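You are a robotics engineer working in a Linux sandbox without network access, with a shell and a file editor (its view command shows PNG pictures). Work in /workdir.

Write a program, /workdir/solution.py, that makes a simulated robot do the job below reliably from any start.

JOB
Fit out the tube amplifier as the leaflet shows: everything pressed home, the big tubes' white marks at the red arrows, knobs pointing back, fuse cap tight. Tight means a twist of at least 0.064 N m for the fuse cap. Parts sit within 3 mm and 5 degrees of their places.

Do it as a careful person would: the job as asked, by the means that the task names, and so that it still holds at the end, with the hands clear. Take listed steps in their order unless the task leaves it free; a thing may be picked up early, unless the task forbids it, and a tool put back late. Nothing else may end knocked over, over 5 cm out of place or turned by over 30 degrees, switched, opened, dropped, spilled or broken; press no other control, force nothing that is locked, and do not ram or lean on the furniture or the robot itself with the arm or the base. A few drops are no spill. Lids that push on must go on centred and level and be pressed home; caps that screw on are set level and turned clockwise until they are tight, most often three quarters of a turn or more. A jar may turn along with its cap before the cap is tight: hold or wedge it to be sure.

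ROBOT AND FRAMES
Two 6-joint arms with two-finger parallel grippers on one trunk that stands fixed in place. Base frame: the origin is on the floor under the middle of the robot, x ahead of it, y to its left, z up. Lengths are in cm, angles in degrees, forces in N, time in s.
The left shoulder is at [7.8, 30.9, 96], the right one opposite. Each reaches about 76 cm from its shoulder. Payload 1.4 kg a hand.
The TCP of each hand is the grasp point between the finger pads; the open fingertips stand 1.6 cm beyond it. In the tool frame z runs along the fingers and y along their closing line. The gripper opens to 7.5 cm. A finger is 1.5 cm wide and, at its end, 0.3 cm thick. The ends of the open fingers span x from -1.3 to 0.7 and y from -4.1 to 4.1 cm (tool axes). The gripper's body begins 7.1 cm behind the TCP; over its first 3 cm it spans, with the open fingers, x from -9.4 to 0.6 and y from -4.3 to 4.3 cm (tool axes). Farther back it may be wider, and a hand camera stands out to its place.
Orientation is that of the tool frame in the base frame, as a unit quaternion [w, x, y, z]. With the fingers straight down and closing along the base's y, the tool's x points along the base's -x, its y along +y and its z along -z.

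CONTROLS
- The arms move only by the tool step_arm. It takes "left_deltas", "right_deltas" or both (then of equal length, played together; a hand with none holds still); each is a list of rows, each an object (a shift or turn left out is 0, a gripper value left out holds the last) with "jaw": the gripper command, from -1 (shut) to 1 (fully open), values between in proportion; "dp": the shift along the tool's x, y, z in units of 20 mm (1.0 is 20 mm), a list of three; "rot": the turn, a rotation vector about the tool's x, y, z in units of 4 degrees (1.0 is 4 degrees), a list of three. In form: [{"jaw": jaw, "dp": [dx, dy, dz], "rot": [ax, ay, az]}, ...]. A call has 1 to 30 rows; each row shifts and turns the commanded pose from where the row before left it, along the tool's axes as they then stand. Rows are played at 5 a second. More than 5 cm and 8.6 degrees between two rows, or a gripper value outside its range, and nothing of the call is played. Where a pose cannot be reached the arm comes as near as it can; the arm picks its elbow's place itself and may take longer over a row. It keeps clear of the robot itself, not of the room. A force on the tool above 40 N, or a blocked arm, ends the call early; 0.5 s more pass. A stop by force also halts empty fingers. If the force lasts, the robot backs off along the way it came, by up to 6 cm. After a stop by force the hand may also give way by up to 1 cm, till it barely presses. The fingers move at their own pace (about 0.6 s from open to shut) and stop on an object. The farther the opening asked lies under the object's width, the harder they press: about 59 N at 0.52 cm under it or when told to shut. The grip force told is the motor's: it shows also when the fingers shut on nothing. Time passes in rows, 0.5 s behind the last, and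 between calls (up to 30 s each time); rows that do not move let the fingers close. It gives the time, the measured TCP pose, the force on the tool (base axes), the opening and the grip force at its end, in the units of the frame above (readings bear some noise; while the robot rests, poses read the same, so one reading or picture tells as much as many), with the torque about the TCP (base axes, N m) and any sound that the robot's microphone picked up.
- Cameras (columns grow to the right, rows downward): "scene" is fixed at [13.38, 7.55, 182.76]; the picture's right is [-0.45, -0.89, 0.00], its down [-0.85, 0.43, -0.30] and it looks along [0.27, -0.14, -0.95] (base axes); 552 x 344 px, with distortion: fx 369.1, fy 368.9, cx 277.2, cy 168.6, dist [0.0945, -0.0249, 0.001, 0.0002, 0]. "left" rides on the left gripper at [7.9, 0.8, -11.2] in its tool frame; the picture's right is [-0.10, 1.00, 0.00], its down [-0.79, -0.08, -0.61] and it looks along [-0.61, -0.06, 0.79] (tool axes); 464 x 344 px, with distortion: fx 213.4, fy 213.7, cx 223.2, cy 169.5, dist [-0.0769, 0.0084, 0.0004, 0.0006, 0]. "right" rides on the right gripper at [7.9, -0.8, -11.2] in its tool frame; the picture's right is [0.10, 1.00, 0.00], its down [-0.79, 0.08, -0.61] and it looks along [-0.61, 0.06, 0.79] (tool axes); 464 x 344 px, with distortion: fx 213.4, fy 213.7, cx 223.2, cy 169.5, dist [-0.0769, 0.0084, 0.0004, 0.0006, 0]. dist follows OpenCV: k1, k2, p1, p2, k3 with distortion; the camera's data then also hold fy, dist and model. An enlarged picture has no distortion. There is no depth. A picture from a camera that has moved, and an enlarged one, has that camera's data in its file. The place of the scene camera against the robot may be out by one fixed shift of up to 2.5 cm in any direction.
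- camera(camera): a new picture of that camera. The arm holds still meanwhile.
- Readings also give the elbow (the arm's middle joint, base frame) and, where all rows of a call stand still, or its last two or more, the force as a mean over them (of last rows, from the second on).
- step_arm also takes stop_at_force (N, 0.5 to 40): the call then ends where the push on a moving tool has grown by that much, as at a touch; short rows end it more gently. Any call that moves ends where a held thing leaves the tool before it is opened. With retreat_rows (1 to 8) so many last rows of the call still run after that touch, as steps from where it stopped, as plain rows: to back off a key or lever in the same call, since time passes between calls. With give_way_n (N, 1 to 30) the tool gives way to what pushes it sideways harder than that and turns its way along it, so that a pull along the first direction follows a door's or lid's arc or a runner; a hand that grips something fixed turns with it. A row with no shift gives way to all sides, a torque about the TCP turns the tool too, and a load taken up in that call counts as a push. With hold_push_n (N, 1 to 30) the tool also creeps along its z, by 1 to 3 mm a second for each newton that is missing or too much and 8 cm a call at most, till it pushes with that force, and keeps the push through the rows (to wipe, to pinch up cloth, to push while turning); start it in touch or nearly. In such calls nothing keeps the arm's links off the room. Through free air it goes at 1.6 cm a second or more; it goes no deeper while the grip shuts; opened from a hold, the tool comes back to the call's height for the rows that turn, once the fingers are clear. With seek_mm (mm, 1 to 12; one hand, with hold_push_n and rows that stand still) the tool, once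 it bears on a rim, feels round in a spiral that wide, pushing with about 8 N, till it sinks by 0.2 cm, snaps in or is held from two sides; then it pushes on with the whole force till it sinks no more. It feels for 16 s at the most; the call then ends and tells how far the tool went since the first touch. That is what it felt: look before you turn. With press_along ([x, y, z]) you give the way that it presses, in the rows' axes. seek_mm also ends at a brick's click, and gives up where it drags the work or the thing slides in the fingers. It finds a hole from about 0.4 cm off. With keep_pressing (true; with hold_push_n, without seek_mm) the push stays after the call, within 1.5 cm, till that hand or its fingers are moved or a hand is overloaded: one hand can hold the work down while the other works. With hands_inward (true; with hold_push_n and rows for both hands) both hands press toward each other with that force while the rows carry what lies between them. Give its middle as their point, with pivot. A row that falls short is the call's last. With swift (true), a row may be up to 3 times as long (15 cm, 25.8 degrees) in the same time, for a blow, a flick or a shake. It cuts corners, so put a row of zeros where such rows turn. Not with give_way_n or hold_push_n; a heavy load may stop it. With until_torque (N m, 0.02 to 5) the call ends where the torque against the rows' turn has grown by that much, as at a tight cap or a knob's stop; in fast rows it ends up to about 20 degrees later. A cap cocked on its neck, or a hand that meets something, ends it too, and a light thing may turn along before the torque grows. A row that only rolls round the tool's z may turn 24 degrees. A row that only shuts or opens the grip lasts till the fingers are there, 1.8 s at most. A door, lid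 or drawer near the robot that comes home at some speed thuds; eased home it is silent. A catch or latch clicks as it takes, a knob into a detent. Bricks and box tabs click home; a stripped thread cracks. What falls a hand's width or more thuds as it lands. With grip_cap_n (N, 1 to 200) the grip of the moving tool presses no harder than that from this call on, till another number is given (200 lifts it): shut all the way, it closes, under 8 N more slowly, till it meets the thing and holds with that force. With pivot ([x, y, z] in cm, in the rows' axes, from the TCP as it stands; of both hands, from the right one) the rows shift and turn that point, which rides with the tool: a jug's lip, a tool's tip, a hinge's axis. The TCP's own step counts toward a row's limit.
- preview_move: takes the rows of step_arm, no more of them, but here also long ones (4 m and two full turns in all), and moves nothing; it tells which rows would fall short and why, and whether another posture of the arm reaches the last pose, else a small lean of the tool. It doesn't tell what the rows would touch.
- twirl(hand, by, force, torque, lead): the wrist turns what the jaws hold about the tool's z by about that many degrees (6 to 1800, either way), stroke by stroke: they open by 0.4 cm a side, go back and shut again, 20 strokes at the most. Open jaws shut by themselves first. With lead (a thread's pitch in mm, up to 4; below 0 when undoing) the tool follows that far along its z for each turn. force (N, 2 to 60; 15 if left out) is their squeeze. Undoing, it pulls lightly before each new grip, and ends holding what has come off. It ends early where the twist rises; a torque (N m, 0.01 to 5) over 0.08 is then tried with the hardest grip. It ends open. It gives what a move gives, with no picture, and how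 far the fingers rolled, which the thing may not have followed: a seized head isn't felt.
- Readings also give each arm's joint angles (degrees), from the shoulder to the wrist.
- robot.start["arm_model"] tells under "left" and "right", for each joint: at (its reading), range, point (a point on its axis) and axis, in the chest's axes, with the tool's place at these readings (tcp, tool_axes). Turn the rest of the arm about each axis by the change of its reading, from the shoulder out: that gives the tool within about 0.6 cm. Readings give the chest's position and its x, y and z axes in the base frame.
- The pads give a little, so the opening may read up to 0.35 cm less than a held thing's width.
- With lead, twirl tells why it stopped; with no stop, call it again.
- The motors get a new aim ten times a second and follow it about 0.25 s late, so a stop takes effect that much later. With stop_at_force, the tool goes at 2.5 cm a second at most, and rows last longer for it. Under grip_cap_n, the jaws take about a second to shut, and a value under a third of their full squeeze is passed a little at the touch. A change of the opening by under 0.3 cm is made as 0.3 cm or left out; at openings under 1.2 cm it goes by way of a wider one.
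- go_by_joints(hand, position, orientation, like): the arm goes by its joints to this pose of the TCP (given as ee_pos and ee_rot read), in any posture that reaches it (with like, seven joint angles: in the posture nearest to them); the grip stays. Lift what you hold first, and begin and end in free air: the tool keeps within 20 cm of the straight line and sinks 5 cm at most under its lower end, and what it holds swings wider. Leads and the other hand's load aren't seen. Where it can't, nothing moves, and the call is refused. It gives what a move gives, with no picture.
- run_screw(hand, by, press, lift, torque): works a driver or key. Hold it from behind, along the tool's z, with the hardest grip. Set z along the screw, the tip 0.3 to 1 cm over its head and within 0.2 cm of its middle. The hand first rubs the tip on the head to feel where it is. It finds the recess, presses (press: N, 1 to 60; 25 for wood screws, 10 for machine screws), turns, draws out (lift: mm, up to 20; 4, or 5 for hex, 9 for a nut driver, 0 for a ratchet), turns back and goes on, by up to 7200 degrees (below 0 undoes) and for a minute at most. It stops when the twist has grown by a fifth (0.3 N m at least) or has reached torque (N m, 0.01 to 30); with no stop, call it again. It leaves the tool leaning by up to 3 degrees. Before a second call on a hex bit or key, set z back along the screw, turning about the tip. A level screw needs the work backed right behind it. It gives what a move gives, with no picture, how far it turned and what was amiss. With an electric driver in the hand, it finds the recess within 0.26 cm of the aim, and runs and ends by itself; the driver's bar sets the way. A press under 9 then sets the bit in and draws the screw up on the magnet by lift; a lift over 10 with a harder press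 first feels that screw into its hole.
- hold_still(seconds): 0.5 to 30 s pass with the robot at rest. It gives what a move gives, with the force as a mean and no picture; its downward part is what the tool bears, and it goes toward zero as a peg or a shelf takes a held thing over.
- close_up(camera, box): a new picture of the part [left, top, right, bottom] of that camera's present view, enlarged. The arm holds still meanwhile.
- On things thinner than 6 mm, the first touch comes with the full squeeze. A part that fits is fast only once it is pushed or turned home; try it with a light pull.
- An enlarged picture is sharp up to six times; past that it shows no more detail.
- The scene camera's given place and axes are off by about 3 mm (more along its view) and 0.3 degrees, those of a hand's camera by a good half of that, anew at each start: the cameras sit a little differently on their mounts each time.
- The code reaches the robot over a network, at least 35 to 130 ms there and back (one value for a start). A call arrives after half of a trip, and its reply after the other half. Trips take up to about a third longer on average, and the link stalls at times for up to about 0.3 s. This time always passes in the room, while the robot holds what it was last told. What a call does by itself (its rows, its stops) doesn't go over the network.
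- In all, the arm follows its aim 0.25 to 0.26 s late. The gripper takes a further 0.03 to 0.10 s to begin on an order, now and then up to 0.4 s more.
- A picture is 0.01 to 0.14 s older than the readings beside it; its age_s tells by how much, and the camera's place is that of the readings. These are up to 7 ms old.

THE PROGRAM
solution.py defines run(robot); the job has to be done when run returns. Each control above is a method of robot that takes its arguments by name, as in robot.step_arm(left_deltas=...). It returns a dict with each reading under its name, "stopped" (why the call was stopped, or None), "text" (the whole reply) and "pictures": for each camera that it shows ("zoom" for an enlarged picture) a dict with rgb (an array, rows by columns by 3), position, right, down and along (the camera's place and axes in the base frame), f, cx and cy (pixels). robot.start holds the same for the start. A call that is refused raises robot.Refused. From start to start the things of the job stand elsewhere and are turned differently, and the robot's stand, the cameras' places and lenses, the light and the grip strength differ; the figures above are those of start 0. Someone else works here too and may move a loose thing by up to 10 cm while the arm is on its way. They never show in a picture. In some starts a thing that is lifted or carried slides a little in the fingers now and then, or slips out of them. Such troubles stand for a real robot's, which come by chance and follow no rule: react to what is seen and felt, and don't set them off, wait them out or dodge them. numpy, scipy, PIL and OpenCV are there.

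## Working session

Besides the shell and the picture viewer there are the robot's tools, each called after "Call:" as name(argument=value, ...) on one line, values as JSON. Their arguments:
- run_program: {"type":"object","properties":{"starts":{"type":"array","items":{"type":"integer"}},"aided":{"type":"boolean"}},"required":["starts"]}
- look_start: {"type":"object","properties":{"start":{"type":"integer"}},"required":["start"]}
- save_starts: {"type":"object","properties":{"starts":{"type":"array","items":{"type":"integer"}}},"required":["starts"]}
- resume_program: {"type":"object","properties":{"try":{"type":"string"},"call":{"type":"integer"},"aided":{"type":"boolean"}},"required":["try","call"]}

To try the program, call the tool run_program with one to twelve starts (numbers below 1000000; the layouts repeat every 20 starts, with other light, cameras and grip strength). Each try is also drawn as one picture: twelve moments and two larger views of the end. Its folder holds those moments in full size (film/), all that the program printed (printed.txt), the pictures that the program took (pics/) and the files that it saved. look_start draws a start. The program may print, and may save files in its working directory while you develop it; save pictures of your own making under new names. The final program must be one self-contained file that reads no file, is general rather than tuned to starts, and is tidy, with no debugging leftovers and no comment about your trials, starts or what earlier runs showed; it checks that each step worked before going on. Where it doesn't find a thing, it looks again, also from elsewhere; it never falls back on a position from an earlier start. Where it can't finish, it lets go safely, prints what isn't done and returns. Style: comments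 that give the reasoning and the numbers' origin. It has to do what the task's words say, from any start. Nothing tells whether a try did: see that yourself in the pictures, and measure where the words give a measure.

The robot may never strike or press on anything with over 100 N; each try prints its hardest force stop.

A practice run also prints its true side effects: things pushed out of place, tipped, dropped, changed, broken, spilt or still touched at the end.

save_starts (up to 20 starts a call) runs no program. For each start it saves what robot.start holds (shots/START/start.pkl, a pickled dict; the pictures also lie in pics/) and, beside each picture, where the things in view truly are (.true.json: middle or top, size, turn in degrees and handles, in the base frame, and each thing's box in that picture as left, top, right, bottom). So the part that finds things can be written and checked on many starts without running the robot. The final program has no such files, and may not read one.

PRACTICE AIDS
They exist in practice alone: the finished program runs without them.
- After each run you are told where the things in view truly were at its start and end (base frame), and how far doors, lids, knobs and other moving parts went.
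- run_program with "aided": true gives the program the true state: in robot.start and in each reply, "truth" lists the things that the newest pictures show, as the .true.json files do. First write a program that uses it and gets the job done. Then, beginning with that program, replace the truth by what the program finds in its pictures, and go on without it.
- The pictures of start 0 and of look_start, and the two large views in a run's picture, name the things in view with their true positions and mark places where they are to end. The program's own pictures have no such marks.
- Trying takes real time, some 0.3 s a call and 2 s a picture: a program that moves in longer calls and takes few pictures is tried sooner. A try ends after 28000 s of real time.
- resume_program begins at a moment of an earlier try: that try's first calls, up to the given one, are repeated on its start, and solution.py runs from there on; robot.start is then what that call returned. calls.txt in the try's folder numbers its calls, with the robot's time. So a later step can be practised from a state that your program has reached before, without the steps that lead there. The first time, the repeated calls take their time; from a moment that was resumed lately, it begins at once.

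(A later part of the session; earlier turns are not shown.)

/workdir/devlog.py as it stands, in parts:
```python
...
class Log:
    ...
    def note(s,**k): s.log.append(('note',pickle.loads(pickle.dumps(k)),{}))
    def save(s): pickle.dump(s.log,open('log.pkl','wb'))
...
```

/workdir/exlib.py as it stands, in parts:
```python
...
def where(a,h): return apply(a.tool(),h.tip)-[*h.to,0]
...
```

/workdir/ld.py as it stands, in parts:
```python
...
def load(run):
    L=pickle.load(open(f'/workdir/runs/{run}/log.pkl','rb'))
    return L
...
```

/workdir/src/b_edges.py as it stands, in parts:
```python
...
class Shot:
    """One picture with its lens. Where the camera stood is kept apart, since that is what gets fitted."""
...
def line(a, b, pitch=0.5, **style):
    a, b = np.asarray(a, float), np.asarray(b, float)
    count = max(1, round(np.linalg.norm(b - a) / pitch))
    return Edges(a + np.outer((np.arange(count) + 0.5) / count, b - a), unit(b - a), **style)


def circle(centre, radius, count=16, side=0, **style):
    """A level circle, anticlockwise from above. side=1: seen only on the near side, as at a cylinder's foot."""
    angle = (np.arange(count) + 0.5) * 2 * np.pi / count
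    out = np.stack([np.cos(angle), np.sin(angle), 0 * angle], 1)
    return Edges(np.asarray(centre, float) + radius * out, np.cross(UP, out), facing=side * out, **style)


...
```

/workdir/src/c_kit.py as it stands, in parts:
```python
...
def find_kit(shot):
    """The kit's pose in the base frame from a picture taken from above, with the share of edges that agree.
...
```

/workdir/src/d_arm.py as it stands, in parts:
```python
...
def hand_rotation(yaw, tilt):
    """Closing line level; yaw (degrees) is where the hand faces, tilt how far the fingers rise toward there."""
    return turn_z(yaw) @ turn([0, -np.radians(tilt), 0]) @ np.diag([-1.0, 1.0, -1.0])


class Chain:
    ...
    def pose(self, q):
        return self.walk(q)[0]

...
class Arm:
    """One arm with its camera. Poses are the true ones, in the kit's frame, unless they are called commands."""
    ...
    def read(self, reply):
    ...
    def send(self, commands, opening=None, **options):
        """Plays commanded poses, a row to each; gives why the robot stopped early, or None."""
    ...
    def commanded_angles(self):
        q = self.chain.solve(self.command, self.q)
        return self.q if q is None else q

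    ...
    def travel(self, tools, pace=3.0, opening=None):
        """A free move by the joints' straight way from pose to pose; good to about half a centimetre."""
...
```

```bash
cd /workdir && cat exlib.py e4.py devlog.py build.sh mock.py ld.py pics.py t12.py t13.py p.sh; ls runs; ls runs/013_start1; ls shots shots/0 shots/0/pics
```

```text
KIT0=np.array([58,0,80.46])
def truth(robot,name,near):
    best=None
    for t in robot.last.get('truth',[]) if isinstance(robot.last.get('truth',[]),list) else []:
        if t['name']==name:
            d=np.linalg.norm(np.array(t['centre'])-KIT0-near)
            if best is None or d<best[0]: best=(d,t)
    return None if best is None else dict(c=np.array(best[1]['centre'])-KIT0,yaw=best[1]['yaw'],tilt=best[1]['tilt'])
def look(robot,a,tag,posts=(),zooms=(),name=None,quiet=0):
    pre=a.tool(); shots=[a.picture(),a.picture([116,40,348,212])]
    ok=a.locate(shots,list(posts))
    tr=truth(robot,name,a.tool()[:3,3]) if name else None
    for z in zooms: a.close_up(z)
    robot.note(tag=tag,camera=a.camera(),tool=a.tool(),truth=tr,opening=a.opening,side=a.side,ok=ok)
    if not quiet or not ok: print(tag,ok,round(a.fit.share,2),a.fit.hits,'inn',deg(gap(a.tool(),pre)),a.tool()[:3,3],tr and list(tr.values()),a.reply['clock'])
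    return tr
def ball(c,r): return np.array(c)+r*np.vstack([np.eye(3),-np.eye(3)])
def lifted(T,h): return pose(T[:3,:3],T[:3,3]+[0,0,h])
def grip(a,opening,**o): return a.send([a.command]*2,opening,**o)
def steer(a,T,point=(0,0,0),**k):
    n=a.robot.n; ok=a.steer(T,point,**k); print('  steer',ok,a.robot.n-n,np.array(a.miss(T,point)))
def press(robot,a,T,point,forces,tag=''):
    base=a.aim(T); q0=a.commanded_angles()
    for f in forces:
        aim=base+np.clip(a.strain(np.array([0,0,-f]),point),-0.15,0.15); c=a.commanded_angles()
        st=a.send([a.chain.pose(c+(aim-c)*t) for t in(0.33,0.66,1,1)])
        now=a.tool(); print('  press',f,st,'tip',apply(now,point)-apply(T,point),'rot',deg(gap(now,T))[3:],'F',a.force,a.reply.get('heard',''))
        if st: print(a.reply['text']); break
def relax(a):
    c=a.commanded_angles(); aim=a.q+a.sag
    a.send([a.chain.pose(c+(aim-c)*t) for t in(0.25,0.5,0.75,1,1)])
def plan(a,p0,p1,turnby,op0,op1,posts0,posts1,tilts=(30,35,40,45)):
    H0,H1=hand_points(op0),hand_points(op1); out=[]
    for tilt in tilts:
        for yaw in range(-100,101,10):
            G=pose(hand_rotation(yaw,tilt),p0); P=pose(hand_rotation(yaw+turnby,tilt),p1)
            e=min(ease(a,lifted(P,3)),ease(a,P))
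            if e<15: continue
            e=min(e,ease(a,G),ease(a,lifted(G,7)))
            if e<15: continue
            c=min(clearance(apply(G,H0),posts0),clearance(apply(P,H1),posts1))
            out.append((min(c,1.2)+min(e,50)/100-abs(tilt-35)/200,c,e,yaw,tilt))
    print('plan',np.array(max(out))); return max(out)[3:]
def press(robot,a,T,point,forces,tag=''):
    q=a.motors(T); base=q+a.lead(np.sign(q-a.q)*(abs(q-a.q)>0.003))
    for f in forces:
        aim=base+np.clip(a.strain(np.array([0,0,-f]),point),-0.15,0.15); c=a.commanded_angles()
        st=a.send([a.chain.pose(c+(aim-c)*t) for t in(0.33,0.66,1,1)])
        print('  press',f,st,'tip',deg(-a.miss(T,point)),'F',a.force,a.reply.get('heard',''))
        if st or 'heard' in a.reply: break
def relax(a):
    c=a.commanded_angles(); aim=a.q+a.lead(0)
    a.send([a.chain.pose(c+(aim-c)*t) for t in(0.25,0.5,0.75,1,1)])
def steer(a,T,point=(0,0,0),**k):
    n=a.robot.n; ok=a.steer(T,np.array(point,float),**k); print('  steer',ok,a.robot.n-n,deg(a.miss(T,point)))
PARTS=dict(o1=('output tube',(-12.5,22.5),-4.86,10.2,1.65),o2=('output tube',(-12.5,30),-4.86,10.2,1.65),r=('rectifier tube',(-5,30),-4.86,8,1.65),
  f=('cartridge fuse',(-4.5,21.5),-5.06,3.2,.3),c=('fuse cap',(2,24),-5.06,2.4,1.05),
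  **{'d%d'%i:('driver tube',(1.5,y),-4.56,5.4,1.0) for i,y in enumerate((-21.5,-26.7,-31.9))},
  **{'s%d'%i:('tube shield',(-6,y),-5.06,6,1.3) for i,y in enumerate((-21.1,-26.7,-32.3))},
  **{'k%d'%i:('pointer knob',(-14.3,y),-5.06,2,1.25) for i,y in enumerate((-12.8,-18.6,-24.4,-30.2))})
def others(key): return [(*p[1],p[4],p[2],p[2]+p[3]) for k,p in PARTS.items() if k!=key]

class Held: pass
def pick(robot,a,key,gz,turnby,to,seat,ahead=0,**kw):
    name,xy,foot,length,radius=PARTS[key]; width=2*radius; posts=others(key); own=[(*xy,radius,foot,foot+length)]; print('=====',key)
    y0,tilt=plan(a,(*xy,gz),(*to,seat+gz-foot),turnby,width+1.2,width+0.6,posts,posts,**kw)
    G=pose(hand_rotation(y0,tilt),np.array((*xy,gz))-turn_z(y0)[:,0]*ahead); mid=(*xy,foot+length/2)
    up=max(4,foot+length-gz+2.5) if length<7 else 7
    a.travel(route(a,lifted(G,up),posts+own),opening=width+1.2); look(robot,a,'above',posts+own,zooms=[ball(mid,length/2+.3),ball((*xy,foot+2),radius+.3)],name=name,quiet=1)
    a.steer(lifted(G,up),spread=(.1,.5,1)); a.glide(G); look(robot,a,'at',posts+own,zooms=[ball(mid,length/2+.3)],name=name,quiet=1); a.steer(G,spread=(.08,.15,.7))
    grip(a,0); tr=look(robot,a,'gripped',posts+own,name=name,quiet=1)
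    h=Held(); h.key,h.name,h.length,h.radius,h.posts,h.to,h.up=key,name,length,radius,posts,to,up
    h.tip=apply(inverse(a.tool()),tr['c']-UP*length/2 if tr else (*xy,foot)); h.axis=a.tool()[:3,:3].T@UP
    a.glide(lifted(a.tool(),3),pace=0.6)
    R=turn_z(turnby)@hand_rotation(y0,tilt); h.R=turn(np.cross(R@h.axis,UP))@R
    h.load=[h.tip+h.axis*z+h.R.T@[radius*np.cos(t),radius*np.sin(t),0] for z in np.linspace(0,length,5) for t in np.arange(8)*np.pi/4]
    return h
def at(h,z,off=(0,0)): return pose(h.R,np.array([*h.to,z])+[*off,0]-h.R@h.tip)
def held(robot,a,h,tag,zoom=True):
    T=a.tool(); c=apply(T,h.tip)
    return look(robot,a,tag,h.posts+[(*c[:2],h.radius,c[2],c[2]+h.length)],zooms=[ball(apply(T,h.tip+h.axis*min(3,h.length/2)),min(3,h.length/2)+.3),ball(apply(T,h.tip+h.axis*.7),1.8)][:2*zoom],name=h.name,quiet=1)
def where(a,h): return apply(a.tool(),h.tip)-[*h.to,0]
def base_for(a,T):
    q=a.motors(T); return q+a.lead(np.sign(q-a.q)*(abs(q-a.q)>0.003))
def push(a,base,h,forces):
    return a.send([a.chain.pose(base+np.clip(a.strain(np.array(f,float),h.tip),-.15,.15)) for f in forces])
def rub(a,base,h,down,r0,r1,n=30):
    t=np.arange(1,n+1); r=r0+(r1-r0)*t/n
    return push(a,base,h,np.stack([r*np.cos(t*.63),r*np.sin(t*.63),-down+0*r],1))
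def trials(robot,a,h,top,offs,down=3):
    a.travel(route(a,at(h,top+2.5),h.posts,h.load)); tr=held(robot,a,h,'over')
    if tr: h.tip=apply(inverse(a.tool()),tr['c'])-h.axis*h.length/2
    for off in offs:
        a.glide(at(h,top+.5,off),pace=.5); held(robot,a,h,'hover'); n=robot.n; a.steer(at(h,top+.45,off),h.tip,spread=(.04,.3,.7)); n=robot.n-n; w0=where(a,h)
        a.glide(at(h,top-.1,off),pace=.3); w1=where(a,h); base=a.commanded_angles()
        push(a,base,h,[(0,0,-down/2),(0,0,-down),(0,0,-down)]); w2=where(a,h); tr=held(robot,a,h,'touch'); w3=where(a,h)
        print(np.array(off),n,w0,w1,w2,w3,tr and tr['c']-[*h.to,h.length/2])
        for i in range(5):
            if where(a,h)[2]<top-.3: break
            rub(a,base,h,down,i*.8,i*.8+.8); print('       rub',i,where(a,h),a.force)
        push(a,base,h,[(0,0,-down)]*2); tr=held(robot,a,h,'in'); print('       end',where(a,h),tr and tr['c']-[*h.to,h.length/2])
        relax(a); a.glide(lifted(a.tool(),top+1.2-where(a,h)[2]),pace=.4)
def run(robot):
    robot=Log(robot)
    try:
        kit,_=find_kit(Shot(robot.start['pictures']['scene']))
        O=[(0,0),(.1,0),(-.1,0),(0,.1),(0,-.1),(.2,0),(-.15,.15),(0,-.3)]
        a=Arm(robot,'right',kit); home=a.tool()
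        a.travel([pose(hand_rotation(10,15),(-10,-15,18))]); look(robot,a,'first')
        h=pick(robot,a,'k1',-2.95,40,(-6.6,-6.5),0.1,ahead=.3); trials(robot,a,h,1.34,O)
        # built-in seek
        a.glide(at(h,1.6,(.15,.1)),pace=.5); held(robot,a,h,'hover'); a.steer(at(h,1.5,(.15,.1)),h.tip); print('before',where(a,h))
        print(a.send([a.command]*2,hold_push_n=25,seek_mm=4,press_along=list(h.R.T@-UP)),where(a,h)); print(a.reply['text'][-400:]); print(held(robot,a,h,'seek'))
        print(a.send([a.command]*10,hold_push_n=25,press_along=list(h.R.T@-UP)),where(a,h),a.force); print(a.reply['text'][-300:]); print(held(robot,a,h,'seek'))
        grip(a,3); a.glide(lifted(a.tool(),5))
        h=pick(robot,a,'d1',-1.0,0,(6,-12.5),0.14); trials(robot,a,h,0.82,O)
        a.glide(at(h,1.2,(.15,.1)),pace=.5); held(robot,a,h,'hover'); a.steer(at(h,1.0,(.15,.1)),h.tip); print('before',where(a,h))
        print(a.send([a.command]*2,hold_push_n=25,seek_mm=4,press_along=list(h.R.T@-UP)),where(a,h)); print(a.reply['text'][-400:]); print(held(robot,a,h,'seek'))
        print(a.send([a.command]*10,hold_push_n=25,press_along=list(h.R.T@-UP)),where(a,h),a.force); print(a.reply['text'][-300:]); print(held(robot,a,h,'seek'))
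    finally: robot.save()

import pickle
np.set_printoptions(linewidth=200,suppress=True,precision=2)
class Log:
    def __init__(s,robot):
        s.r=robot; s.start=robot.start; s.Refused=robot.Refused; s.log=[('start',{},s.strip(robot.start))]; s.n=0; s.last=robot.start
    def strip(s,r):
        o=dict(r); o['pictures']={k:dict(v) for k,v in r.get('pictures',{}).items()}
        for v in o['pictures'].values(): v['png']=cv2.imencode('.png',v.pop('rgb'))[1].tobytes()
        return o
    def __getattr__(s,n):
        def f(**k):
            r=getattr(s.r,n)(**k); s.n+=1; s.last=r; s.log.append((n,k,s.strip(r))); return r
        return f
    def note(s,**k): s.log.append(('note',pickle.loads(pickle.dumps(k)),{}))
    def save(s): pickle.dump(s.log,open('log.pkl','wb'))
def deg(g): return np.r_[g[:3],np.degrees(g[3:])]
#!/bin/bash
# build.sh exp.py : src + dev logger + experiment
cd /workdir
cat src/[a-z]_*.py > solution.py
if [ -n "$1" ]; then cat devlog.py exlib.py "$@" >> solution.py; fi
python3 -m py_compile solution.py
"""kinematic dry run of solution.py (blank pictures)"""
import pickle,sys,os,time,numpy as np
g={}; exec(compile(open('/workdir/solution.py').read(),'solution.py','exec'),g); globals().update(g)
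os.makedirs('/tmp/mock',exist_ok=True); os.chdir('/tmp/mock')
class R:
    class Refused(Exception): pass
    def __init__(s):
        s.start=pickle.load(open('/workdir/shots/0/start.pkl','rb')); s.r={k:v for k,v in s.start.items() if k not in('pictures','arm_model')}; s.r['stopped']=None
        chest=pose(np.array(s.start["chest axes"],float).T,s.start["chest position"]); s.ch={k:Chain(s.start['arm_model'][k],chest) for k in('left','right')}
        s.q={k:c.rest for k,c in s.ch.items()}; s.C={k:c.pose(c.rest) for k,c in s.ch.items()}
    def step_arm(s,**k):
        for side in s.ch:
            if side+'_deltas' not in k: continue
            assert 1<=len(k[side+'_deltas'])<=30
            for r in k[side+'_deltas']:
                assert np.linalg.norm(r['dp'])<=2.5 and np.linalg.norm(r['rot'])<=2.15
                s.C[side]=s.C[side]@pose(turn(np.radians(r['rot'])*4),np.array(r['dp'])*2); s.r['clock']+=.2
                q=s.ch[side].solve(s.C[side],s.q[side])
                if q is None: print('MOCK out of reach')
                else: s.q[side]=q
                if 'jaw' in r: s.r[side+'_gripper_width']=max(2.0,(r['jaw']+1)*3.75)
            T=s.ch[side].pose(s.q[side]); x,y,z,w=Rotation.from_matrix(T[:3,:3]).as_quat(); s.r[side+'_ee_rot']=[w,x,y,z]; s.r[side+'_ee_pos']=list(T[:3,3])
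            a=np.zeros(7); a[s.ch[side].joints]=np.degrees(s.q[side]); s.r[side+'_joint angles']=list(a)
        s.r['clock']+=.5
        return dict(s.r,pictures={})
    def camera(s,camera): return dict(pictures={camera:dict(s.start['pictures'][camera],rgb=s.start['pictures'][camera]['rgb']*(camera=='scene'))})
    def close_up(s,camera,box): return dict(pictures={'zoom':s.camera(camera)['pictures'][camera]})
    def __getattr__(s,n): return lambda **k: dict(s.r,pictures={})
t=time.time(); run(R()); print('mock time',time.time()-t)
import pickle,cv2,numpy as np
def load(run):
    L=pickle.load(open(f'/workdir/runs/{run}/log.pkl','rb'))
    return L
def rgb(p): return cv2.imdecode(np.frombuffer(p['png'],np.uint8),cv2.IMREAD_COLOR)
def views(run):
    """list of dict(hand, reading, pics[]) one per rest pose"""
    L=load(run); V=[]; r=L[0][2]; cur=None; cmd=None
    for n,k,o in L[1:]:
        if n=='note': cmd=k.get('cmd',cmd); continue
        if n in('camera','close_up'):
            if cur is None or cur['cam']!=k['camera']:
                cur=dict(cam=k['camera'],r=r,pics=[],cmd=cmd); V.append(cur)
            p=list(o['pictures'].values())[0]; p['rgb']=rgb(p); cur['pics'].append(p)
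        elif 'left_ee_pos' in o: r=o; cur=None
    return V,L[0][2]
def sheet(ims,out,cols=4,scale=1,labels=None):
    h=max(i.shape[0] for i in ims);w=max(i.shape[1] for i in ims)
    rows=(len(ims)+cols-1)//cols; W=np.zeros((rows*h,cols*w,3),np.uint8)
    for k,i in enumerate(ims):
        if i.ndim==2: i=np.dstack([i]*3)
        i=i.copy(); cv2.putText(i,str(labels[k] if labels else k),(2,12),0,0.45,(0,255,0),1)
        W[(k//cols)*h:(k//cols)*h+i.shape[0],(k%cols)*w:(k%cols)*w+i.shape[1]]=i
    if scale!=1: W=cv2.resize(W,None,fx=scale,fy=scale,interpolation=cv2.INTER_AREA if scale<1 else cv2.INTER_CUBIC)
    cv2.imwrite(out,W[:,:,::-1])
import sys,numpy as np
from ld import *
L=load(sys.argv[1]); tags=sys.argv[2].split(','); cols=int(sys.argv[3]) if len(sys.argv)>3 else 4; sc=float(sys.argv[4]) if len(sys.argv)>4 else 0.8
ims=[];lab=[];cur=[]
for n,k,o in L[1:]:
    if n in('camera','close_up'): cur.append(rgb(list(o['pictures'].values())[0])[::-1,::-1])
    if n=='note':
        if k.get('tag') in tags or tags==['all']:
            cur=[c for i,c in enumerate(cur) if i!=1]; ims+=cur; lab+=[k['tag']]*len(cur)
        cur=[]
if len(sys.argv)>5:
    sl=eval('np.s_[%s]'%sys.argv[5]); ims=ims[sl]; lab=lab[sl]
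sheet(ims,'v/a.png',cols,sc,lab)
import numpy as np,pickle,glob,sys
exec(''.join(open(f).read() for f in sorted(glob.glob('src/[a-z]_*.py'))))
from ld import *
np.set_printoptions(linewidth=200,suppress=True,precision=2)
L=load(sys.argv[1]); s=L[0][2]; side=sys.argv[2]; t0,t1=float(sys.argv[3]),float(sys.argv[4])
chest = pose(np.array(s["chest axes"], float).T, s["chest position"])
ch=Chain(s['arm_model'][side],chest)
def rd(o):
    w,x,y,z=o[side+'_ee_rot']; return pose(Rotation.from_quat([x,y,z,w]).as_matrix(),o[side+'_ee_pos'])
C=rd(s); t=0; pq=pc=ch.rest
f=lambda v:' '.join('%5.2f'%x for x in np.degrees(v))
for n,k,o in L[1:]:
    if n=='note' and t0<t<t1: print('--',k.get('tag'))
    if n!='step_arm' or side+'_deltas' not in k: continue
    for r in k[side+'_deltas']: C=C@pose(turn(np.radians(r['rot'])*4),np.array(r['dp'])*2)
    told=np.radians(o[side+'_joint angles'])[ch.joints]; c=ch.solve(C,told); t=o['clock']
    if t0<t<t1: print('%2d'%len(k[side+'_deltas']),'dc',f(c-pc),'|dq',f(told-pq),'|lag',f(c-told),np.array(o[side+'_ee_pos']))
    pq,pc=told,c
    if o['stopped'] or 'hold_push_n' in k: C=rd(o)
import numpy as np,pickle,glob,sys
exec(''.join(open(f).read() for f in sorted(glob.glob('src/[a-z]_*.py'))))
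from ld import *
import matplotlib; matplotlib.use('Agg'); import matplotlib.pyplot as plt
np.set_printoptions(linewidth=200,suppress=True,precision=2)
runs=[a.split(':') for a in sys.argv[1:]]
fig,ax=plt.subplots(2*len(runs),6,figsize=(18,5*len(runs)))
for ri,(run,side) in enumerate(runs):
  L=load(run); s=L[0][2]
  chest = pose(np.array(s["chest axes"], float).T, s["chest position"]); ch=Chain(s['arm_model'][side],chest)
  def rd(o):
    w,x,y,z=o[side+'_ee_rot']; return pose(Rotation.from_quat([x,y,z,w]).as_matrix(),o[side+'_ee_pos'])
  C=rd(s); pq=ch.rest; D=[]
  for n,k,o in L[1:]:
    if n!='step_arm' or side+'_deltas' not in k: continue
    for r in k[side+'_deltas']: C=C@pose(turn(np.radians(r['rot'])*4),np.array(r['dp'])*2)
    told=np.radians(o[side+'_joint angles'])[ch.joints]; c=ch.solve(C,told)
    W=np.r_[np.array(o[side+'_wrist_force'])/100,o[side+'_moment']]; tau=-ch.jacobian(told).T@W
    if o['stopped'] or 'hold_push_n' in k: C=rd(o); continue
    if c is not None and abs(np.degrees(c-told)).max()<3: D.append([np.degrees(c-told),np.degrees(tau/STIFFNESS),np.degrees(told-pq),ch.leverage(told)])
    pq=told
  D=np.array(D)
  for j in range(6):
    ax[2*ri,j].scatter(D[:,0,j],D[:,1,j],s=8,c=np.arange(len(D))); ax[2*ri,j].grid(); ax[2*ri,j].set_title('%s j%d tau/K vs lag'%(run,j+1))
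    ax[2*ri+1,j].scatter(np.arcsinh(D[:,2,j]*2),D[:,0,j],s=8,c=np.arange(len(D))); ax[2*ri+1,j].grid(); ax[2*ri+1,j].set_title('lag vs asinh(2dq)')
plt.tight_layout(); plt.savefig('v/a.png',dpi=80)
#!/bin/bash
# p.sh [from] [to] : printed.txt of newest run, without reply dumps
grep -v -E '^(clock|left_|right_|chest|right joints|left joints|stops so far)' /workdir/runs/$(/workdir/last.sh)/printed.txt | cut -c1-${W:-190} | sed -n "${1:-1},${2:-400}p"
002_start1
003_start3
004_start2
005_start0
005_start10
005_start6
006_start10
007_start6
008_start6
009_start0
010_start0
011_start0
012_start0
013_start1
calls.txt
film
film.png
log.pkl
pics
printed.txt
solution.py
shots:
0
1
10
11
12
13
14
15
16
17
18
19
2
3
4
5
6
7
8
9

shots/0:
pics
start.pkl

shots/0/pics:
000_left.json
000_left.png
000_left.true.json
000_right.json
000_right.png
000_right.true.json
000_scene.json
000_scene.png
000_scene.true.json
```

View /workdir/start0/pics/000_scene.png

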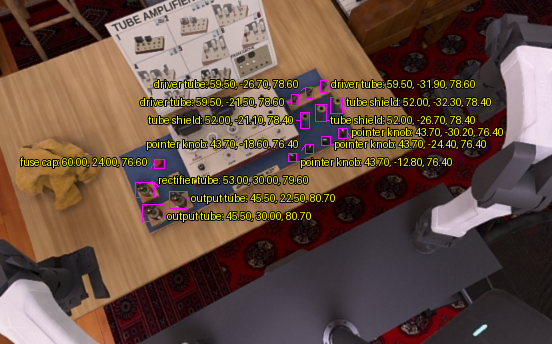

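```bash
cd /workdir && cat > plot.py <<'EOF'
import cv2,numpy as np
def panel(xs,ys,title='',size=(300,240),cs=None,lines=False,xl=None,yl=None):
    W,H=size; im=np.full((H,W,3),255,np.uint8)
    xs=np.asarray(xs,float); ys=np.asarray(ys,float)
    x0,x1=xl or (xs.min(),xs.max()); y0,y1=yl or (ys.min(),ys.max())
    dx=(x1-x0)*.05+1e-9; dy=(y1-y0)*.05+1e-9; x0-=dx;x1+=dx;y0-=dy;y1+=dy
    px=lambda x:int(30+(x-x0)/(x1-x0)*(W-34)); py=lambda y:int(H-14-(y-y0)/(y1-y0)*(H-30))
    def ticks(a,b):
        s=10**np.floor(np.log10((b-a)/3)); s*=[m for m in(1,2,5,10) if (b-a)/(s*m)<7][0]
        return np.arange(np.ceil(a/s),np.floor(b/s)+1)*s
    for t in ticks(x0,x1): cv2.line(im,(px(t),16),(px(t),H-14),(150,)*3 if abs(t)<1e-9 else (225,)*3); cv2.putText(im,'%g'%round(t,4),(px(t)-8,H-3),0,.33,(0,0,0))
    for t in ticks(y0,y1): cv2.line(im,(30,py(t)),(W,py(t)),(150,)*3 if abs(t)<1e-9 else (225,)*3); cv2.putText(im,'%g'%round(t,4),(1,py(t)+3),0,.33,(0,0,0))
    cs=np.linspace(0,1,len(xs)) if cs is None else np.asarray(cs,float)
    col=cv2.applyColorMap(np.uint8(np.clip(cs,0,1)*255)[:,None],cv2.COLORMAP_TURBO)[:,0]
    for i,(x,y) in enumerate(zip(xs,ys)):
        c=tuple(int(v) for v in col[i])
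        if lines and i: cv2.line(im,(px(xs[i-1]),py(ys[i-1])),(px(x),py(y)),c,1,cv2.LINE_AA)
        cv2.circle(im,(px(x),py(y)),2,c,-1,cv2.LINE_AA)
    cv2.putText(im,title,(32,11),0,.4,(0,0,0)); return im
def grid(ps,cols,out='/workdir/v/a.png'):
    while len(ps)%cols: ps.append(ps[0]*0)
    cv2.imwrite(out,np.vstack([np.hstack(ps[i:i+cols]) for i in range(0,len(ps),cols)]))
EOF
python3 - <<'EOF'
import re
s=open('/workdir/t13.py').read()
s=s.replace("import matplotlib; matplotlib.use('Agg'); import matplotlib.pyplot as plt","from plot import *").replace("fig,ax=plt.subplots(2*len(runs),6,figsize=(18,5*len(runs)))","P=[]")
s=s[:s.index("  for j in range(6):\n    ax")]+"""  P+=[panel(D[:,0,j],D[:,1,j],'%s j%d tau/K vs lag'%(run,j+1),(260,220)) for j in range(6)]
  P+=[panel(np.arcsinh(D[:,2,j]*2),D[:,0,j],'lag vs asinh(2dq)',(260,220)) for j in range(6)]
grid(P,6)
"""
open('/workdir/t13.py','w').write(s)
EOF
python3 t13.py 013_start1:right 012_start0:right && echo ok
```

```text
ok
```

View /workdir/v/a.png

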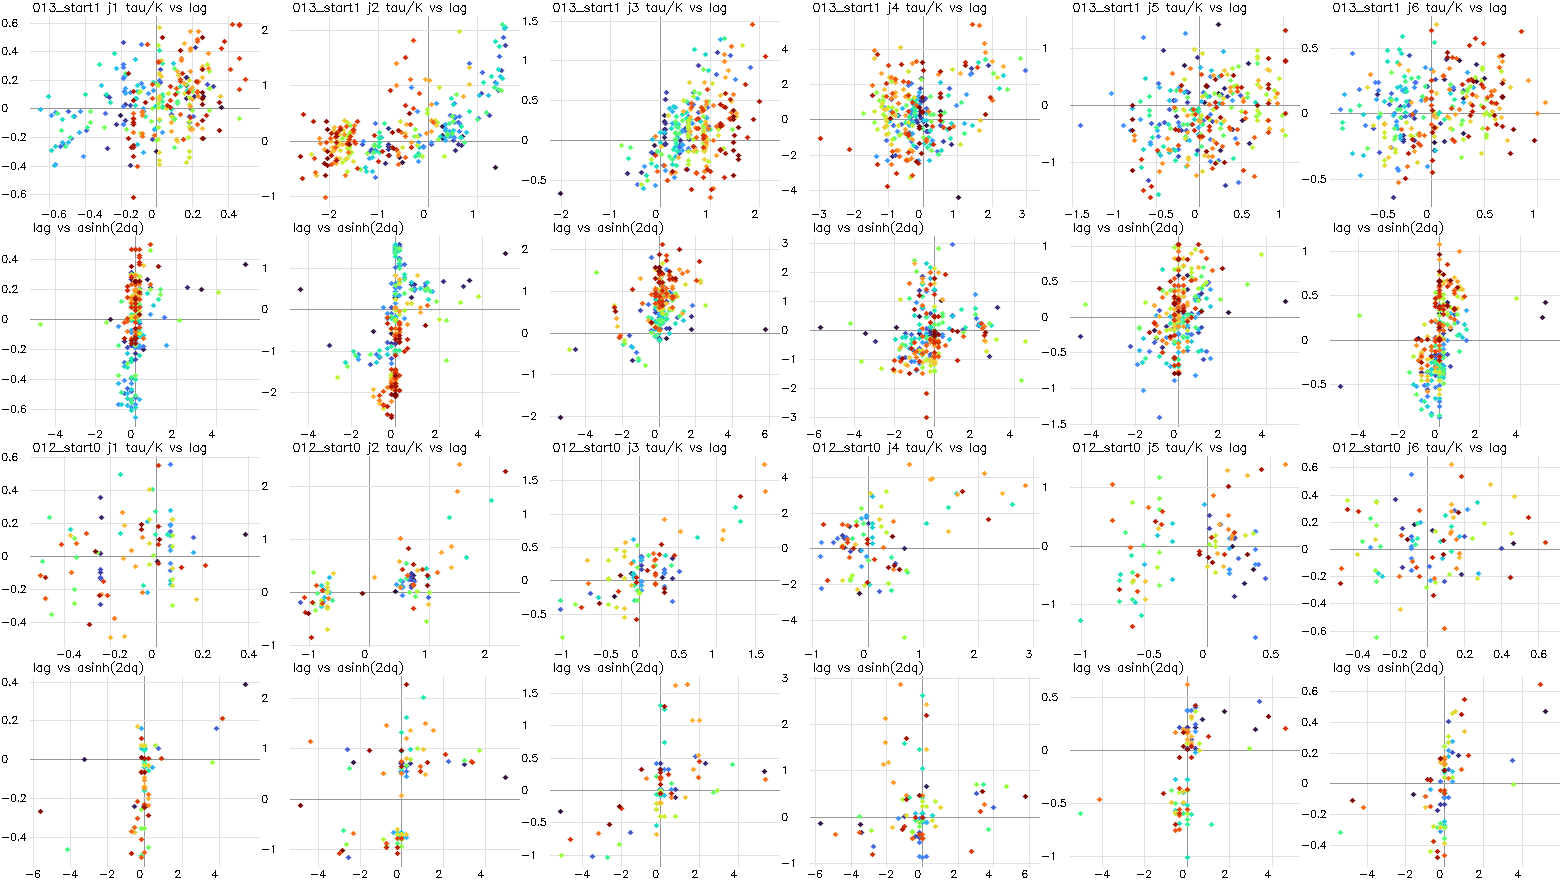

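```bash
cd /workdir && cat > e5.py <<'EOF'
def run(robot):
    robot=Log(robot)
    try:
        kit,_=find_kit(Shot(robot.start['pictures']['scene']))
        a=Arm(robot,'right',kit); rng=np.random.default_rng(1)
        a.travel([pose(hand_rotation(10,45),(-6.6,-6.5,12))])
        F=np.radians([.3,.9,.5,.5,.45,.4]); home=a.q.copy()
        def go(tag,cs,**k):
            q0=a.q.copy(); c0=a.commanded_angles(); a.send([a.chain.pose(c) for c in cs]); robot.note(tag=tag,q0=q0,c0=c0,q=a.q.copy(),cs=np.array(cs),t=a.reply['clock'],**k)
        for tag,n,hi,lo,hold in (('B1',16,2,.5,1),('B2',12,2,.5,2),('B3',8,2,.5,1),('B4',24,3,.5,1)):
            E=[]
            for i in range(10):
                c=home+rng.normal(0,np.radians(.3),6); s=rng.choice([-1,1],6)
                go(tag,[c+s*F*m*(-1)**k for k,m in enumerate(np.linspace(hi,lo,n)) for _ in range(hold)]+[c],s=s); E.append(np.degrees(c-a.q))
            print(tag,np.mean(E,0),np.std(E,0))
        mid=np.radians(np.mean(E,0))
        for i in range(70):
            A=rng.uniform(.7,2.6,6)*F*np.where(rng.random(6)<.5+np.degrees(home-a.q)/2,1,-1); c=a.q+mid
            go('C',[c+A,c],A=A,mid=mid)
        for i in range(50):
            A=rng.uniform(.7,2.2,6)*F*np.where(rng.random(6)<.5+np.degrees(home-a.q)/2,1,-1); c=a.q+mid
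            go('D',[c+A,c+A,c],A=A,mid=mid)
        c=a.q+mid
        for i in list(range(0,24))+list(range(24,-24,-1)):
            go('A',[c+F*i/10],mid=mid)
    finally: robot.save()
EOF
./build.sh e5.py && python3 mock.py | tail -3
```

```text
Traceback (most recent call last):
  File "/workdir/mock.py", line 29, in <module>
    t=time.time(); run(R()); print('mock time',time.time()-t)
                   ~~~^^^^^
  File "solution.py", line 970, in run
    go(tag,[c+s*F*m*(-1)**k for k,m in enumerate(np.linspace(hi,lo,n)) for _ in range(hold)]+[c],s=s); E.append(np.degrees(c-a.q))
    ~~^^^^^^^^^^^^^^^^^^^^^^^^^^^^^^^^^^^^^^^^^^^^^^^^^^^^^^^^^^^^^^^^^^^^^^^^^^^^^^^^^^^^^^^^^^^^^^^
  File "solution.py", line 965, in go
    q0=a.q.copy(); c0=a.commanded_angles(); a.send([a.chain.pose(c) for c in cs]); robot.note(tag=tag,q0=q0,c0=c0,q=a.q.copy(),cs=np.array(cs),t=a.reply['clock'],**k)
                                                                                   ~~~~~~~~~~^^^^^^^^^^^^^^^^^^^^^^^^^^^^^^^^^^^^^^^^^^^^^^^^^^^^^^^^^^^^^^^^^^^^^^^^^
TypeError: Log.note() got multiple values for argument 's'
```

Call:
run_program(starts=[1,6])

```text
start 1: the program crashed; ended at 10 s after 2 calls; force stops 0; side effects: none; picture: runs/014_start1/film.png
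truly, at the start (base frame, cm): rectifier tube middle [53.0, 30.0, 79.6], turned -55.0 degrees; output tube middle [45.5, 22.5, 80.7], turned -140.0 degrees; output tube middle [45.5, 30.0, 80.7], turned -70.0 degrees; driver tube middle [59.5, -21.5, 78.6], turned -90.0 degrees; driver tube middle [59.5, -26.7, 78.6], turned -90.0 degrees; driver tube middle [59.5, -31.9, 78.6], turned -90.0 degrees; tube shield middle [52.0, -21.1, 78.4], turned -90.0 degrees; tube shield middle [52.0, -26.7, 78.4], turned -90.0 degrees; tube shield middle [52.0, -32.3, 78.4], turned -90.0 degrees; fuse cap middle [60.0, 24.0, 76.6], turned -90.0 degrees; pointer knob middle [43.7, -12.8, 76.4], turned -65.0 degrees; pointer knob middle [43.7, -18.6, 76.4], turned -130.0 degrees; pointer knob middle [43.7, -24.4, 76.4], turned -25.0 degrees; pointer knob middle [43.7, -30.2, 76.4], turned -105.0 degrees; amplifier kit board middle [55.0, 0.0, 75.7], turned -90.0 degrees; amplifier chassis middle [58.0, 0.0, 81.2], turned -90.0 degrees
truly, at the end (base frame, cm): cartridge fuse middle [53.5, 21.5, 77.0], turned -90.0 degrees; rectifier tube middle [53.0, 30.0, 79.6], turned -55.0 degrees; output tube middle [45.5, 22.5, 80.7], turned -140.0 degrees; output tube middle [45.5, 30.0, 80.7], turned -70.0 degrees; driver tube middle [59.5, -21.5, 78.6], turned -90.0 degrees; driver tube middle [59.5, -26.7, 78.6], turned -90.0 degrees; driver tube middle [59.5, -31.9, 78.6], turned -90.0 degrees; tube shield middle [52.0, -21.1, 78.4], turned -90.0 degrees; tube shield middle [52.0, -26.7, 78.4], turned -90.0 degrees; tube shield middle [52.0, -32.3, 78.4], turned -90.0 degrees; fuse cap middle [60.0, 24.0, 76.6], turned -90.0 degrees; pointer knob middle [43.7, -12.8, 76.4], turned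 -65.0 degrees; pointer knob middle [43.7, -18.6, 76.4], turned -130.0 degrees; pointer knob middle [43.7, -24.4, 76.4], turned -25.0 degrees; pointer knob middle [43.7, -30.2, 76.4], turned -105.0 degrees; amplifier chassis middle [58.0, 0.0, 81.2], turned -90.0 degrees
Traceback (most recent call last):
  File "solution.py", line 970, in run
    go(tag,[c+s*F*m*(-1)**k for k,m in enumerate(np.linspace(hi,lo,n)) for _ in range(hold)]+[c],s=s); E.append(np.degrees(c-a.q))
    ~~^^^^^^^^^^^^^^^^^^^^^^^^^^^^^^^^^^^^^^^^^^^^^^^^^^^^^^^^^^^^^^^^^^^^^^^^^^^^^^^^^^^^^^^^^^^^^^^
  File "solution.py", line 965, in go
    q0=a.q.copy(); c0=a.commanded_angles(); a.send([a.chain.pose(c) for c in cs]); robot.note(tag=tag,q0=q0,c0=c0,q=a.q.copy(),cs=np.array(cs),t=a.reply['clock'],**k)
                                                                                   ~~~~~~~~~~^^^^^^^^^^^^^^^^^^^^^^^^^^^^^^^^^^^^^^^^^^^^^^^^^^^^^^^^^^^^^^^^^^^^^^^^^
TypeError: Log.note() got multiple values for argument 's'

start 6: the program crashed; ended at 10 s after 2 calls; force stops 0; side effects: none; picture: runs/014_start6/film.png
truly, at the start (base frame, cm): rectifier tube middle [53.0, 30.0, 79.6], turned -55.0 degrees; output tube middle [45.5, 22.5, 80.7], turned -140.0 degrees; output tube middle [45.5, 30.0, 80.7], turned -70.0 degrees; driver tube middle [59.5, -21.5, 78.6], turned -90.0 degrees; driver tube middle [59.5, -26.7, 78.6], turned -90.0 degrees; driver tube middle [59.5, -31.9, 78.6], turned -90.0 degrees; tube shield middle [52.0, -21.1, 78.4], turned -90.0 degrees; tube shield middle [52.0, -26.7, 78.4], turned -90.0 degrees; tube shield middle [52.0, -32.3, 78.4], turned -90.0 degrees; fuse cap middle [60.0, 24.0, 76.6], turned -90.0 degrees; pointer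 knob middle [43.7, -12.8, 76.4], turned -65.0 degrees; pointer knob middle [43.7, -18.6, 76.4], turned -130.0 degrees; pointer knob middle [43.7, -24.4, 76.4], turned -25.0 degrees; pointer knob middle [43.7, -30.2, 76.4], turned -105.0 degrees
truly, at the end (base frame, cm): cartridge fuse middle [53.5, 21.5, 77.0], turned -90.0 degrees; rectifier tube middle [53.0, 30.0, 79.6], turned -55.0 degrees; output tube middle [45.5, 22.5, 80.7], turned -140.0 degrees; output tube middle [45.5, 30.0, 80.7], turned -70.0 degrees; driver tube middle [59.5, -21.5, 78.6], turned -90.0 degrees; driver tube middle [59.5, -26.7, 78.6], turned -90.0 degrees; driver tube middle [59.5, -31.9, 78.6], turned -90.0 degrees; tube shield middle [52.0, -21.1, 78.4], turned -90.0 degrees; tube shield middle [52.0, -26.7, 78.4], turned -90.0 degrees; tube shield middle [52.0, -32.3, 78.4], turned -90.0 degrees; fuse cap middle [60.0, 24.0, 76.6], turned -90.0 degrees; pointer knob middle [43.7, -12.8, 76.4], turned -65.0 degrees; pointer knob middle [43.7, -18.6, 76.4], turned -130.0 degrees; pointer knob middle [43.7, -24.4, 76.4], turned -25.0 degrees; pointer knob middle [43.7, -30.2, 76.4], turned -105.0 degrees; amplifier chassis middle [58.0, 0.0, 81.2], turned -90.0 degrees
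Traceback (most recent call last):
  File "solution.py", line 970, in run
    go(tag,[c+s*F*m*(-1)**k for k,m in enumerate(np.linspace(hi,lo,n)) for _ in range(hold)]+[c],s=s); E.append(np.degrees(c-a.q))
    ~~^^^^^^^^^^^^^^^^^^^^^^^^^^^^^^^^^^^^^^^^^^^^^^^^^^^^^^^^^^^^^^^^^^^^^^^^^^^^^^^^^^^^^^^^^^^^^^^
  File "solution.py", line 965, in go
    q0=a.q.copy(); c0=a.commanded_angles(); a.send([a.chain.pose(c) for c in cs]); robot.note(tag=tag,q0=q0,c0=c0,q=a.q.copy(),cs=np.array(cs),t=a.reply['clock'],**k)
                                                                                   ~~~~~~~~~~^^^^^^^^^^^^^^^^^^^^^^^^^^^^^^^^^^^^^^^^^^^^^^^^^^^^^^^^^^^^^^^^^^^^^^^^^
TypeError: Log.note() got multiple values for argument 's'
```

```bash
cd /workdir; ls runs | tail -2; for r in $(ls runs | tail -2); do cat runs/$r/printed.txt | head; done
```

```text
014_start1
014_start6
Traceback (most recent call last):
  File "solution.py", line 970, in run
    go(tag,[c+s*F*m*(-1)**k for k,m in enumerate(np.linspace(hi,lo,n)) for _ in range(hold)]+[c],s=s); E.append(np.degrees(c-a.q))
    ~~^^^^^^^^^^^^^^^^^^^^^^^^^^^^^^^^^^^^^^^^^^^^^^^^^^^^^^^^^^^^^^^^^^^^^^^^^^^^^^^^^^^^^^^^^^^^^^^
  File "solution.py", line 965, in go
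    q0=a.q.copy(); c0=a.commanded_angles(); a.send([a.chain.pose(c) for c in cs]); robot.note(tag=tag,q0=q0,c0=c0,q=a.q.copy(),cs=np.array(cs),t=a.reply['clock'],**k)
Traceback (most recent call last):
  File "solution.py", line 970, in run
    go(tag,[c+s*F*m*(-1)**k for k,m in enumerate(np.linspace(hi,lo,n)) for _ in range(hold)]+[c],s=s); E.append(np.degrees(c-a.q))
    ~~^^^^^^^^^^^^^^^^^^^^^^^^^^^^^^^^^^^^^^^^^^^^^^^^^^^^^^^^^^^^^^^^^^^^^^^^^^^^^^^^^^^^^^^^^^^^^^^
  File "solution.py", line 965, in go
    q0=a.q.copy(); c0=a.commanded_angles(); a.send([a.chain.pose(c) for c in cs]); robot.note(tag=tag,q0=q0,c0=c0,q=a.q.copy(),cs=np.array(cs),t=a.reply['clock'],**k)
```

```bash
cd /workdir && sed -i 's/+\[c\],s=s)/+[c],sg=s)/' e5.py && ./build.sh e5.py && python3 mock.py | tail -3
```

```text
B3 [-0.04 -0.01 -0.02  0.04 -0.05  0.04] [0. 0. 0. 0. 0. 0.]
B4 [-0.04 -0.01 -0.03  0.04 -0.05  0.04] [0. 0. 0. 0. 0. 0.]
mock time 2.004243850708008
```

Call:
run_program(starts=[1,6], aided=true)

```text
start 1: the program ran to its end; ended at 384 s after 234 calls; force stops 0; side effects: none; picture: runs/015_start1/film.png
truly, at the start (base frame, cm): rectifier tube middle [53.0, 30.0, 79.6], turned -55.0 degrees; output tube middle [45.5, 22.5, 80.7], turned -140.0 degrees; output tube middle [45.5, 30.0, 80.7], turned -70.0 degrees; driver tube middle [59.5, -21.5, 78.6], turned -90.0 degrees; driver tube middle [59.5, -26.7, 78.6], turned -90.0 degrees; driver tube middle [59.5, -31.9, 78.6], turned -90.0 degrees; tube shield middle [52.0, -21.1, 78.4], turned -90.0 degrees; tube shield middle [52.0, -26.7, 78.4], turned -90.0 degrees; tube shield middle [52.0, -32.3, 78.4], turned -90.0 degrees; fuse cap middle [60.0, 24.0, 76.6], turned -90.0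 degrees; pointer knob middle [43.7, -12.8, 76.4], turned -65.0 degrees; pointer knob middle [43.7, -18.6, 76.4], turned -130.0 degrees; pointer knob middle [43.7, -24.4, 76.4], turned -25.0 degrees; pointer knob middle [43.7, -30.2, 76.4], turned -105.0 degrees; amplifier kit board middle [55.0, 0.0, 75.7], turned -90.0 degrees; amplifier chassis middle [58.0, 0.0, 81.2], turned -90.0 degrees
truly, at the end (base frame, cm): cartridge fuse middle [53.5, 21.5, 77.0], turned -90.0 degrees; rectifier tube middle [53.0, 30.0, 79.6], turned -55.0 degrees; output tube middle [45.5, 22.5, 80.7], turned -140.0 degrees; output tube middle [45.5, 30.0, 80.7], turned -70.0 degrees; driver tube middle [59.5, -21.5, 78.6], turned -90.0 degrees; driver tube middle [59.5, -26.7, 78.6], turned -90.0 degrees; driver tube middle [59.5, -31.9, 78.6], turned -90.0 degrees; tube shield middle [52.0, -21.1, 78.4], turned -90.0 degrees; tube shield middle [52.0, -26.7, 78.4], turned -90.0 degrees; tube shield middle [52.0, -32.3, 78.4], turned -90.0 degrees; fuse cap middle [60.0, 24.0, 76.6], turned -90.0 degrees; pointer knob middle [43.7, -12.8, 76.4], turned -65.0 degrees; pointer knob middle [43.7, -18.6, 76.4], turned -130.0 degrees; pointer knob middle [43.7, -24.4, 76.4], turned -25.0 degrees; pointer knob middle [43.7, -30.2, 76.4], turned -105.0 degrees; amplifier chassis middle [58.0, 0.0, 81.2], turned -90.0 degrees
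B1 [ 0.01 -0.07 -0.1  -0.06  0.11  0.01] [0.06 0.12 0.15 0.17 0.07 0.06]
B2 [ 0.04 -0.26  0.12 -0.03  0.06 -0.01] [0.09 0.1  0.25 0.15 0.15 0.09]
B3 [ 0.13 -0.31  0.29 -0.17  0.27  0.11] [0.1  0.18 0.28 0.26 0.1  0.06]
B4 [ 0.18 -0.37  0.37 -0.15  0.28  0.19] [0.05 0.13 0.23 0.14 0.09 0.07]

start 6: the program ran to its end; ended at 368 s after 234 calls; force stops 0; side effects: none; picture: runs/015_start6/film.png
truly, at the start (base frame, cm): rectifier tube middle [53.0, 30.0, 79.6], turned -55.0 degrees; output tube middle [45.5, 22.5, 80.7], turned -140.0 degrees; output tube middle [45.5, 30.0, 80.7], turned -70.0 degrees; driver tube middle [59.5, -21.5, 78.6], turned -90.0 degrees; driver tube middle [59.5, -26.7, 78.6], turned -90.0 degrees; driver tube middle [59.5, -31.9, 78.6], turned -90.0 degrees; tube shield middle [52.0, -21.1, 78.4], turned -90.0 degrees; tube shield middle [52.0, -26.7, 78.4], turned -90.0 degrees; tube shield middle [52.0, -32.3, 78.4], turned -90.0 degrees; fuse cap middle [60.0, 24.0, 76.6], turned -90.0 degrees; pointer knob middle [43.7, -12.8, 76.4], turned -65.0 degrees; pointer knob middle [43.7, -18.6, 76.4], turned -130.0 degrees; pointer knob middle [43.7, -24.4, 76.4], turned -25.0 degrees; pointer knob middle [43.7, -30.2, 76.4], turned -105.0 degrees
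truly, at the end (base frame, cm): cartridge fuse middle [53.5, 21.5, 77.0], turned -90.0 degrees; rectifier tube middle [53.0, 30.0, 79.6], turned -55.0 degrees; output tube middle [45.5, 22.5, 80.7], turned -140.0 degrees; output tube middle [45.5, 30.0, 80.7], turned -70.0 degrees; driver tube middle [59.5, -21.5, 78.6], turned -90.0 degrees; driver tube middle [59.5, -26.7, 78.6], turned -90.0 degrees; driver tube middle [59.5, -31.9, 78.6], turned -90.0 degrees; tube shield middle [52.0, -21.1, 78.4], turned -90.0 degrees; tube shield middle [52.0, -26.7, 78.4], turned -90.0 degrees; tube shield middle [52.0, -32.3, 78.4], turned -90.0 degrees; fuse cap middle [60.0, 24.0, 76.6], turned -90.0 degrees; pointer knob middle [43.7, -12.8, 76.4], turned -65.0 degrees; pointer knob middle [43.7, -18.6, 76.4], turned -130.0 degrees; pointer knob middle [43.7, -24.4, 76.4], turned -25.0 degrees; pointer knob middle [43.7, -30.2, 76.4], turned -105.0 degrees; amplifier chassis middle [58.0, 0.0, 81.2], turned -90.0 degrees
B1 [-0.01 -0.07 -0.09 -0.14  0.04 -0.1 ] [0.04 0.12 0.14 0.11 0.09 0.11]
B2 [ 0.01  0.01 -0.12 -0.24  0.02 -0.11] [0.07 0.16 0.18 0.17 0.11 0.08]
B3 [ 0.    0.21 -0.49 -0.12 -0.03 -0.15] [0.1  0.13 0.19 0.13 0.12 0.08]
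B4 [-0.    0.19 -0.56  0.16  0.01 -0.2 ] [0.08 0.09 0.13 0.12 0.06 0.1 ]
```

```bash
cd /workdir; cat > t14.py <<'EOF'
import sys,numpy as np
from ld import *; from plot import *
np.set_printoptions(linewidth=200,suppress=True,precision=2)
P=[]
for run in sys.argv[1:]:
    N=[k for n,k,o in load(run) if n=='note']
    for tag in 'CD':
        D=[k for k in N if k['tag']==tag]
        P+=[panel(np.degrees([k['A'][j] for k in D]),np.degrees([(k['q']-k['q0'])[j] for k in D]),'%s %s j%d'%(run[4:],tag,j+1),(260,190)) for j in range(6)]
    D=[k for k in N if k['tag']=='A']
    P+=[panel(np.degrees([(k['cs'][0]-D[0]['cs'][0])[j] for k in D]),np.degrees([(k['q']-D[0]['q'])[j] for k in D]),'A j%d'%(j+1),(260,190),lines=True) for j in range(6)]
grid(P,6)
EOF
python3 t14.py $(ls runs | tail -2) && echo ok
```

```text
ok
```

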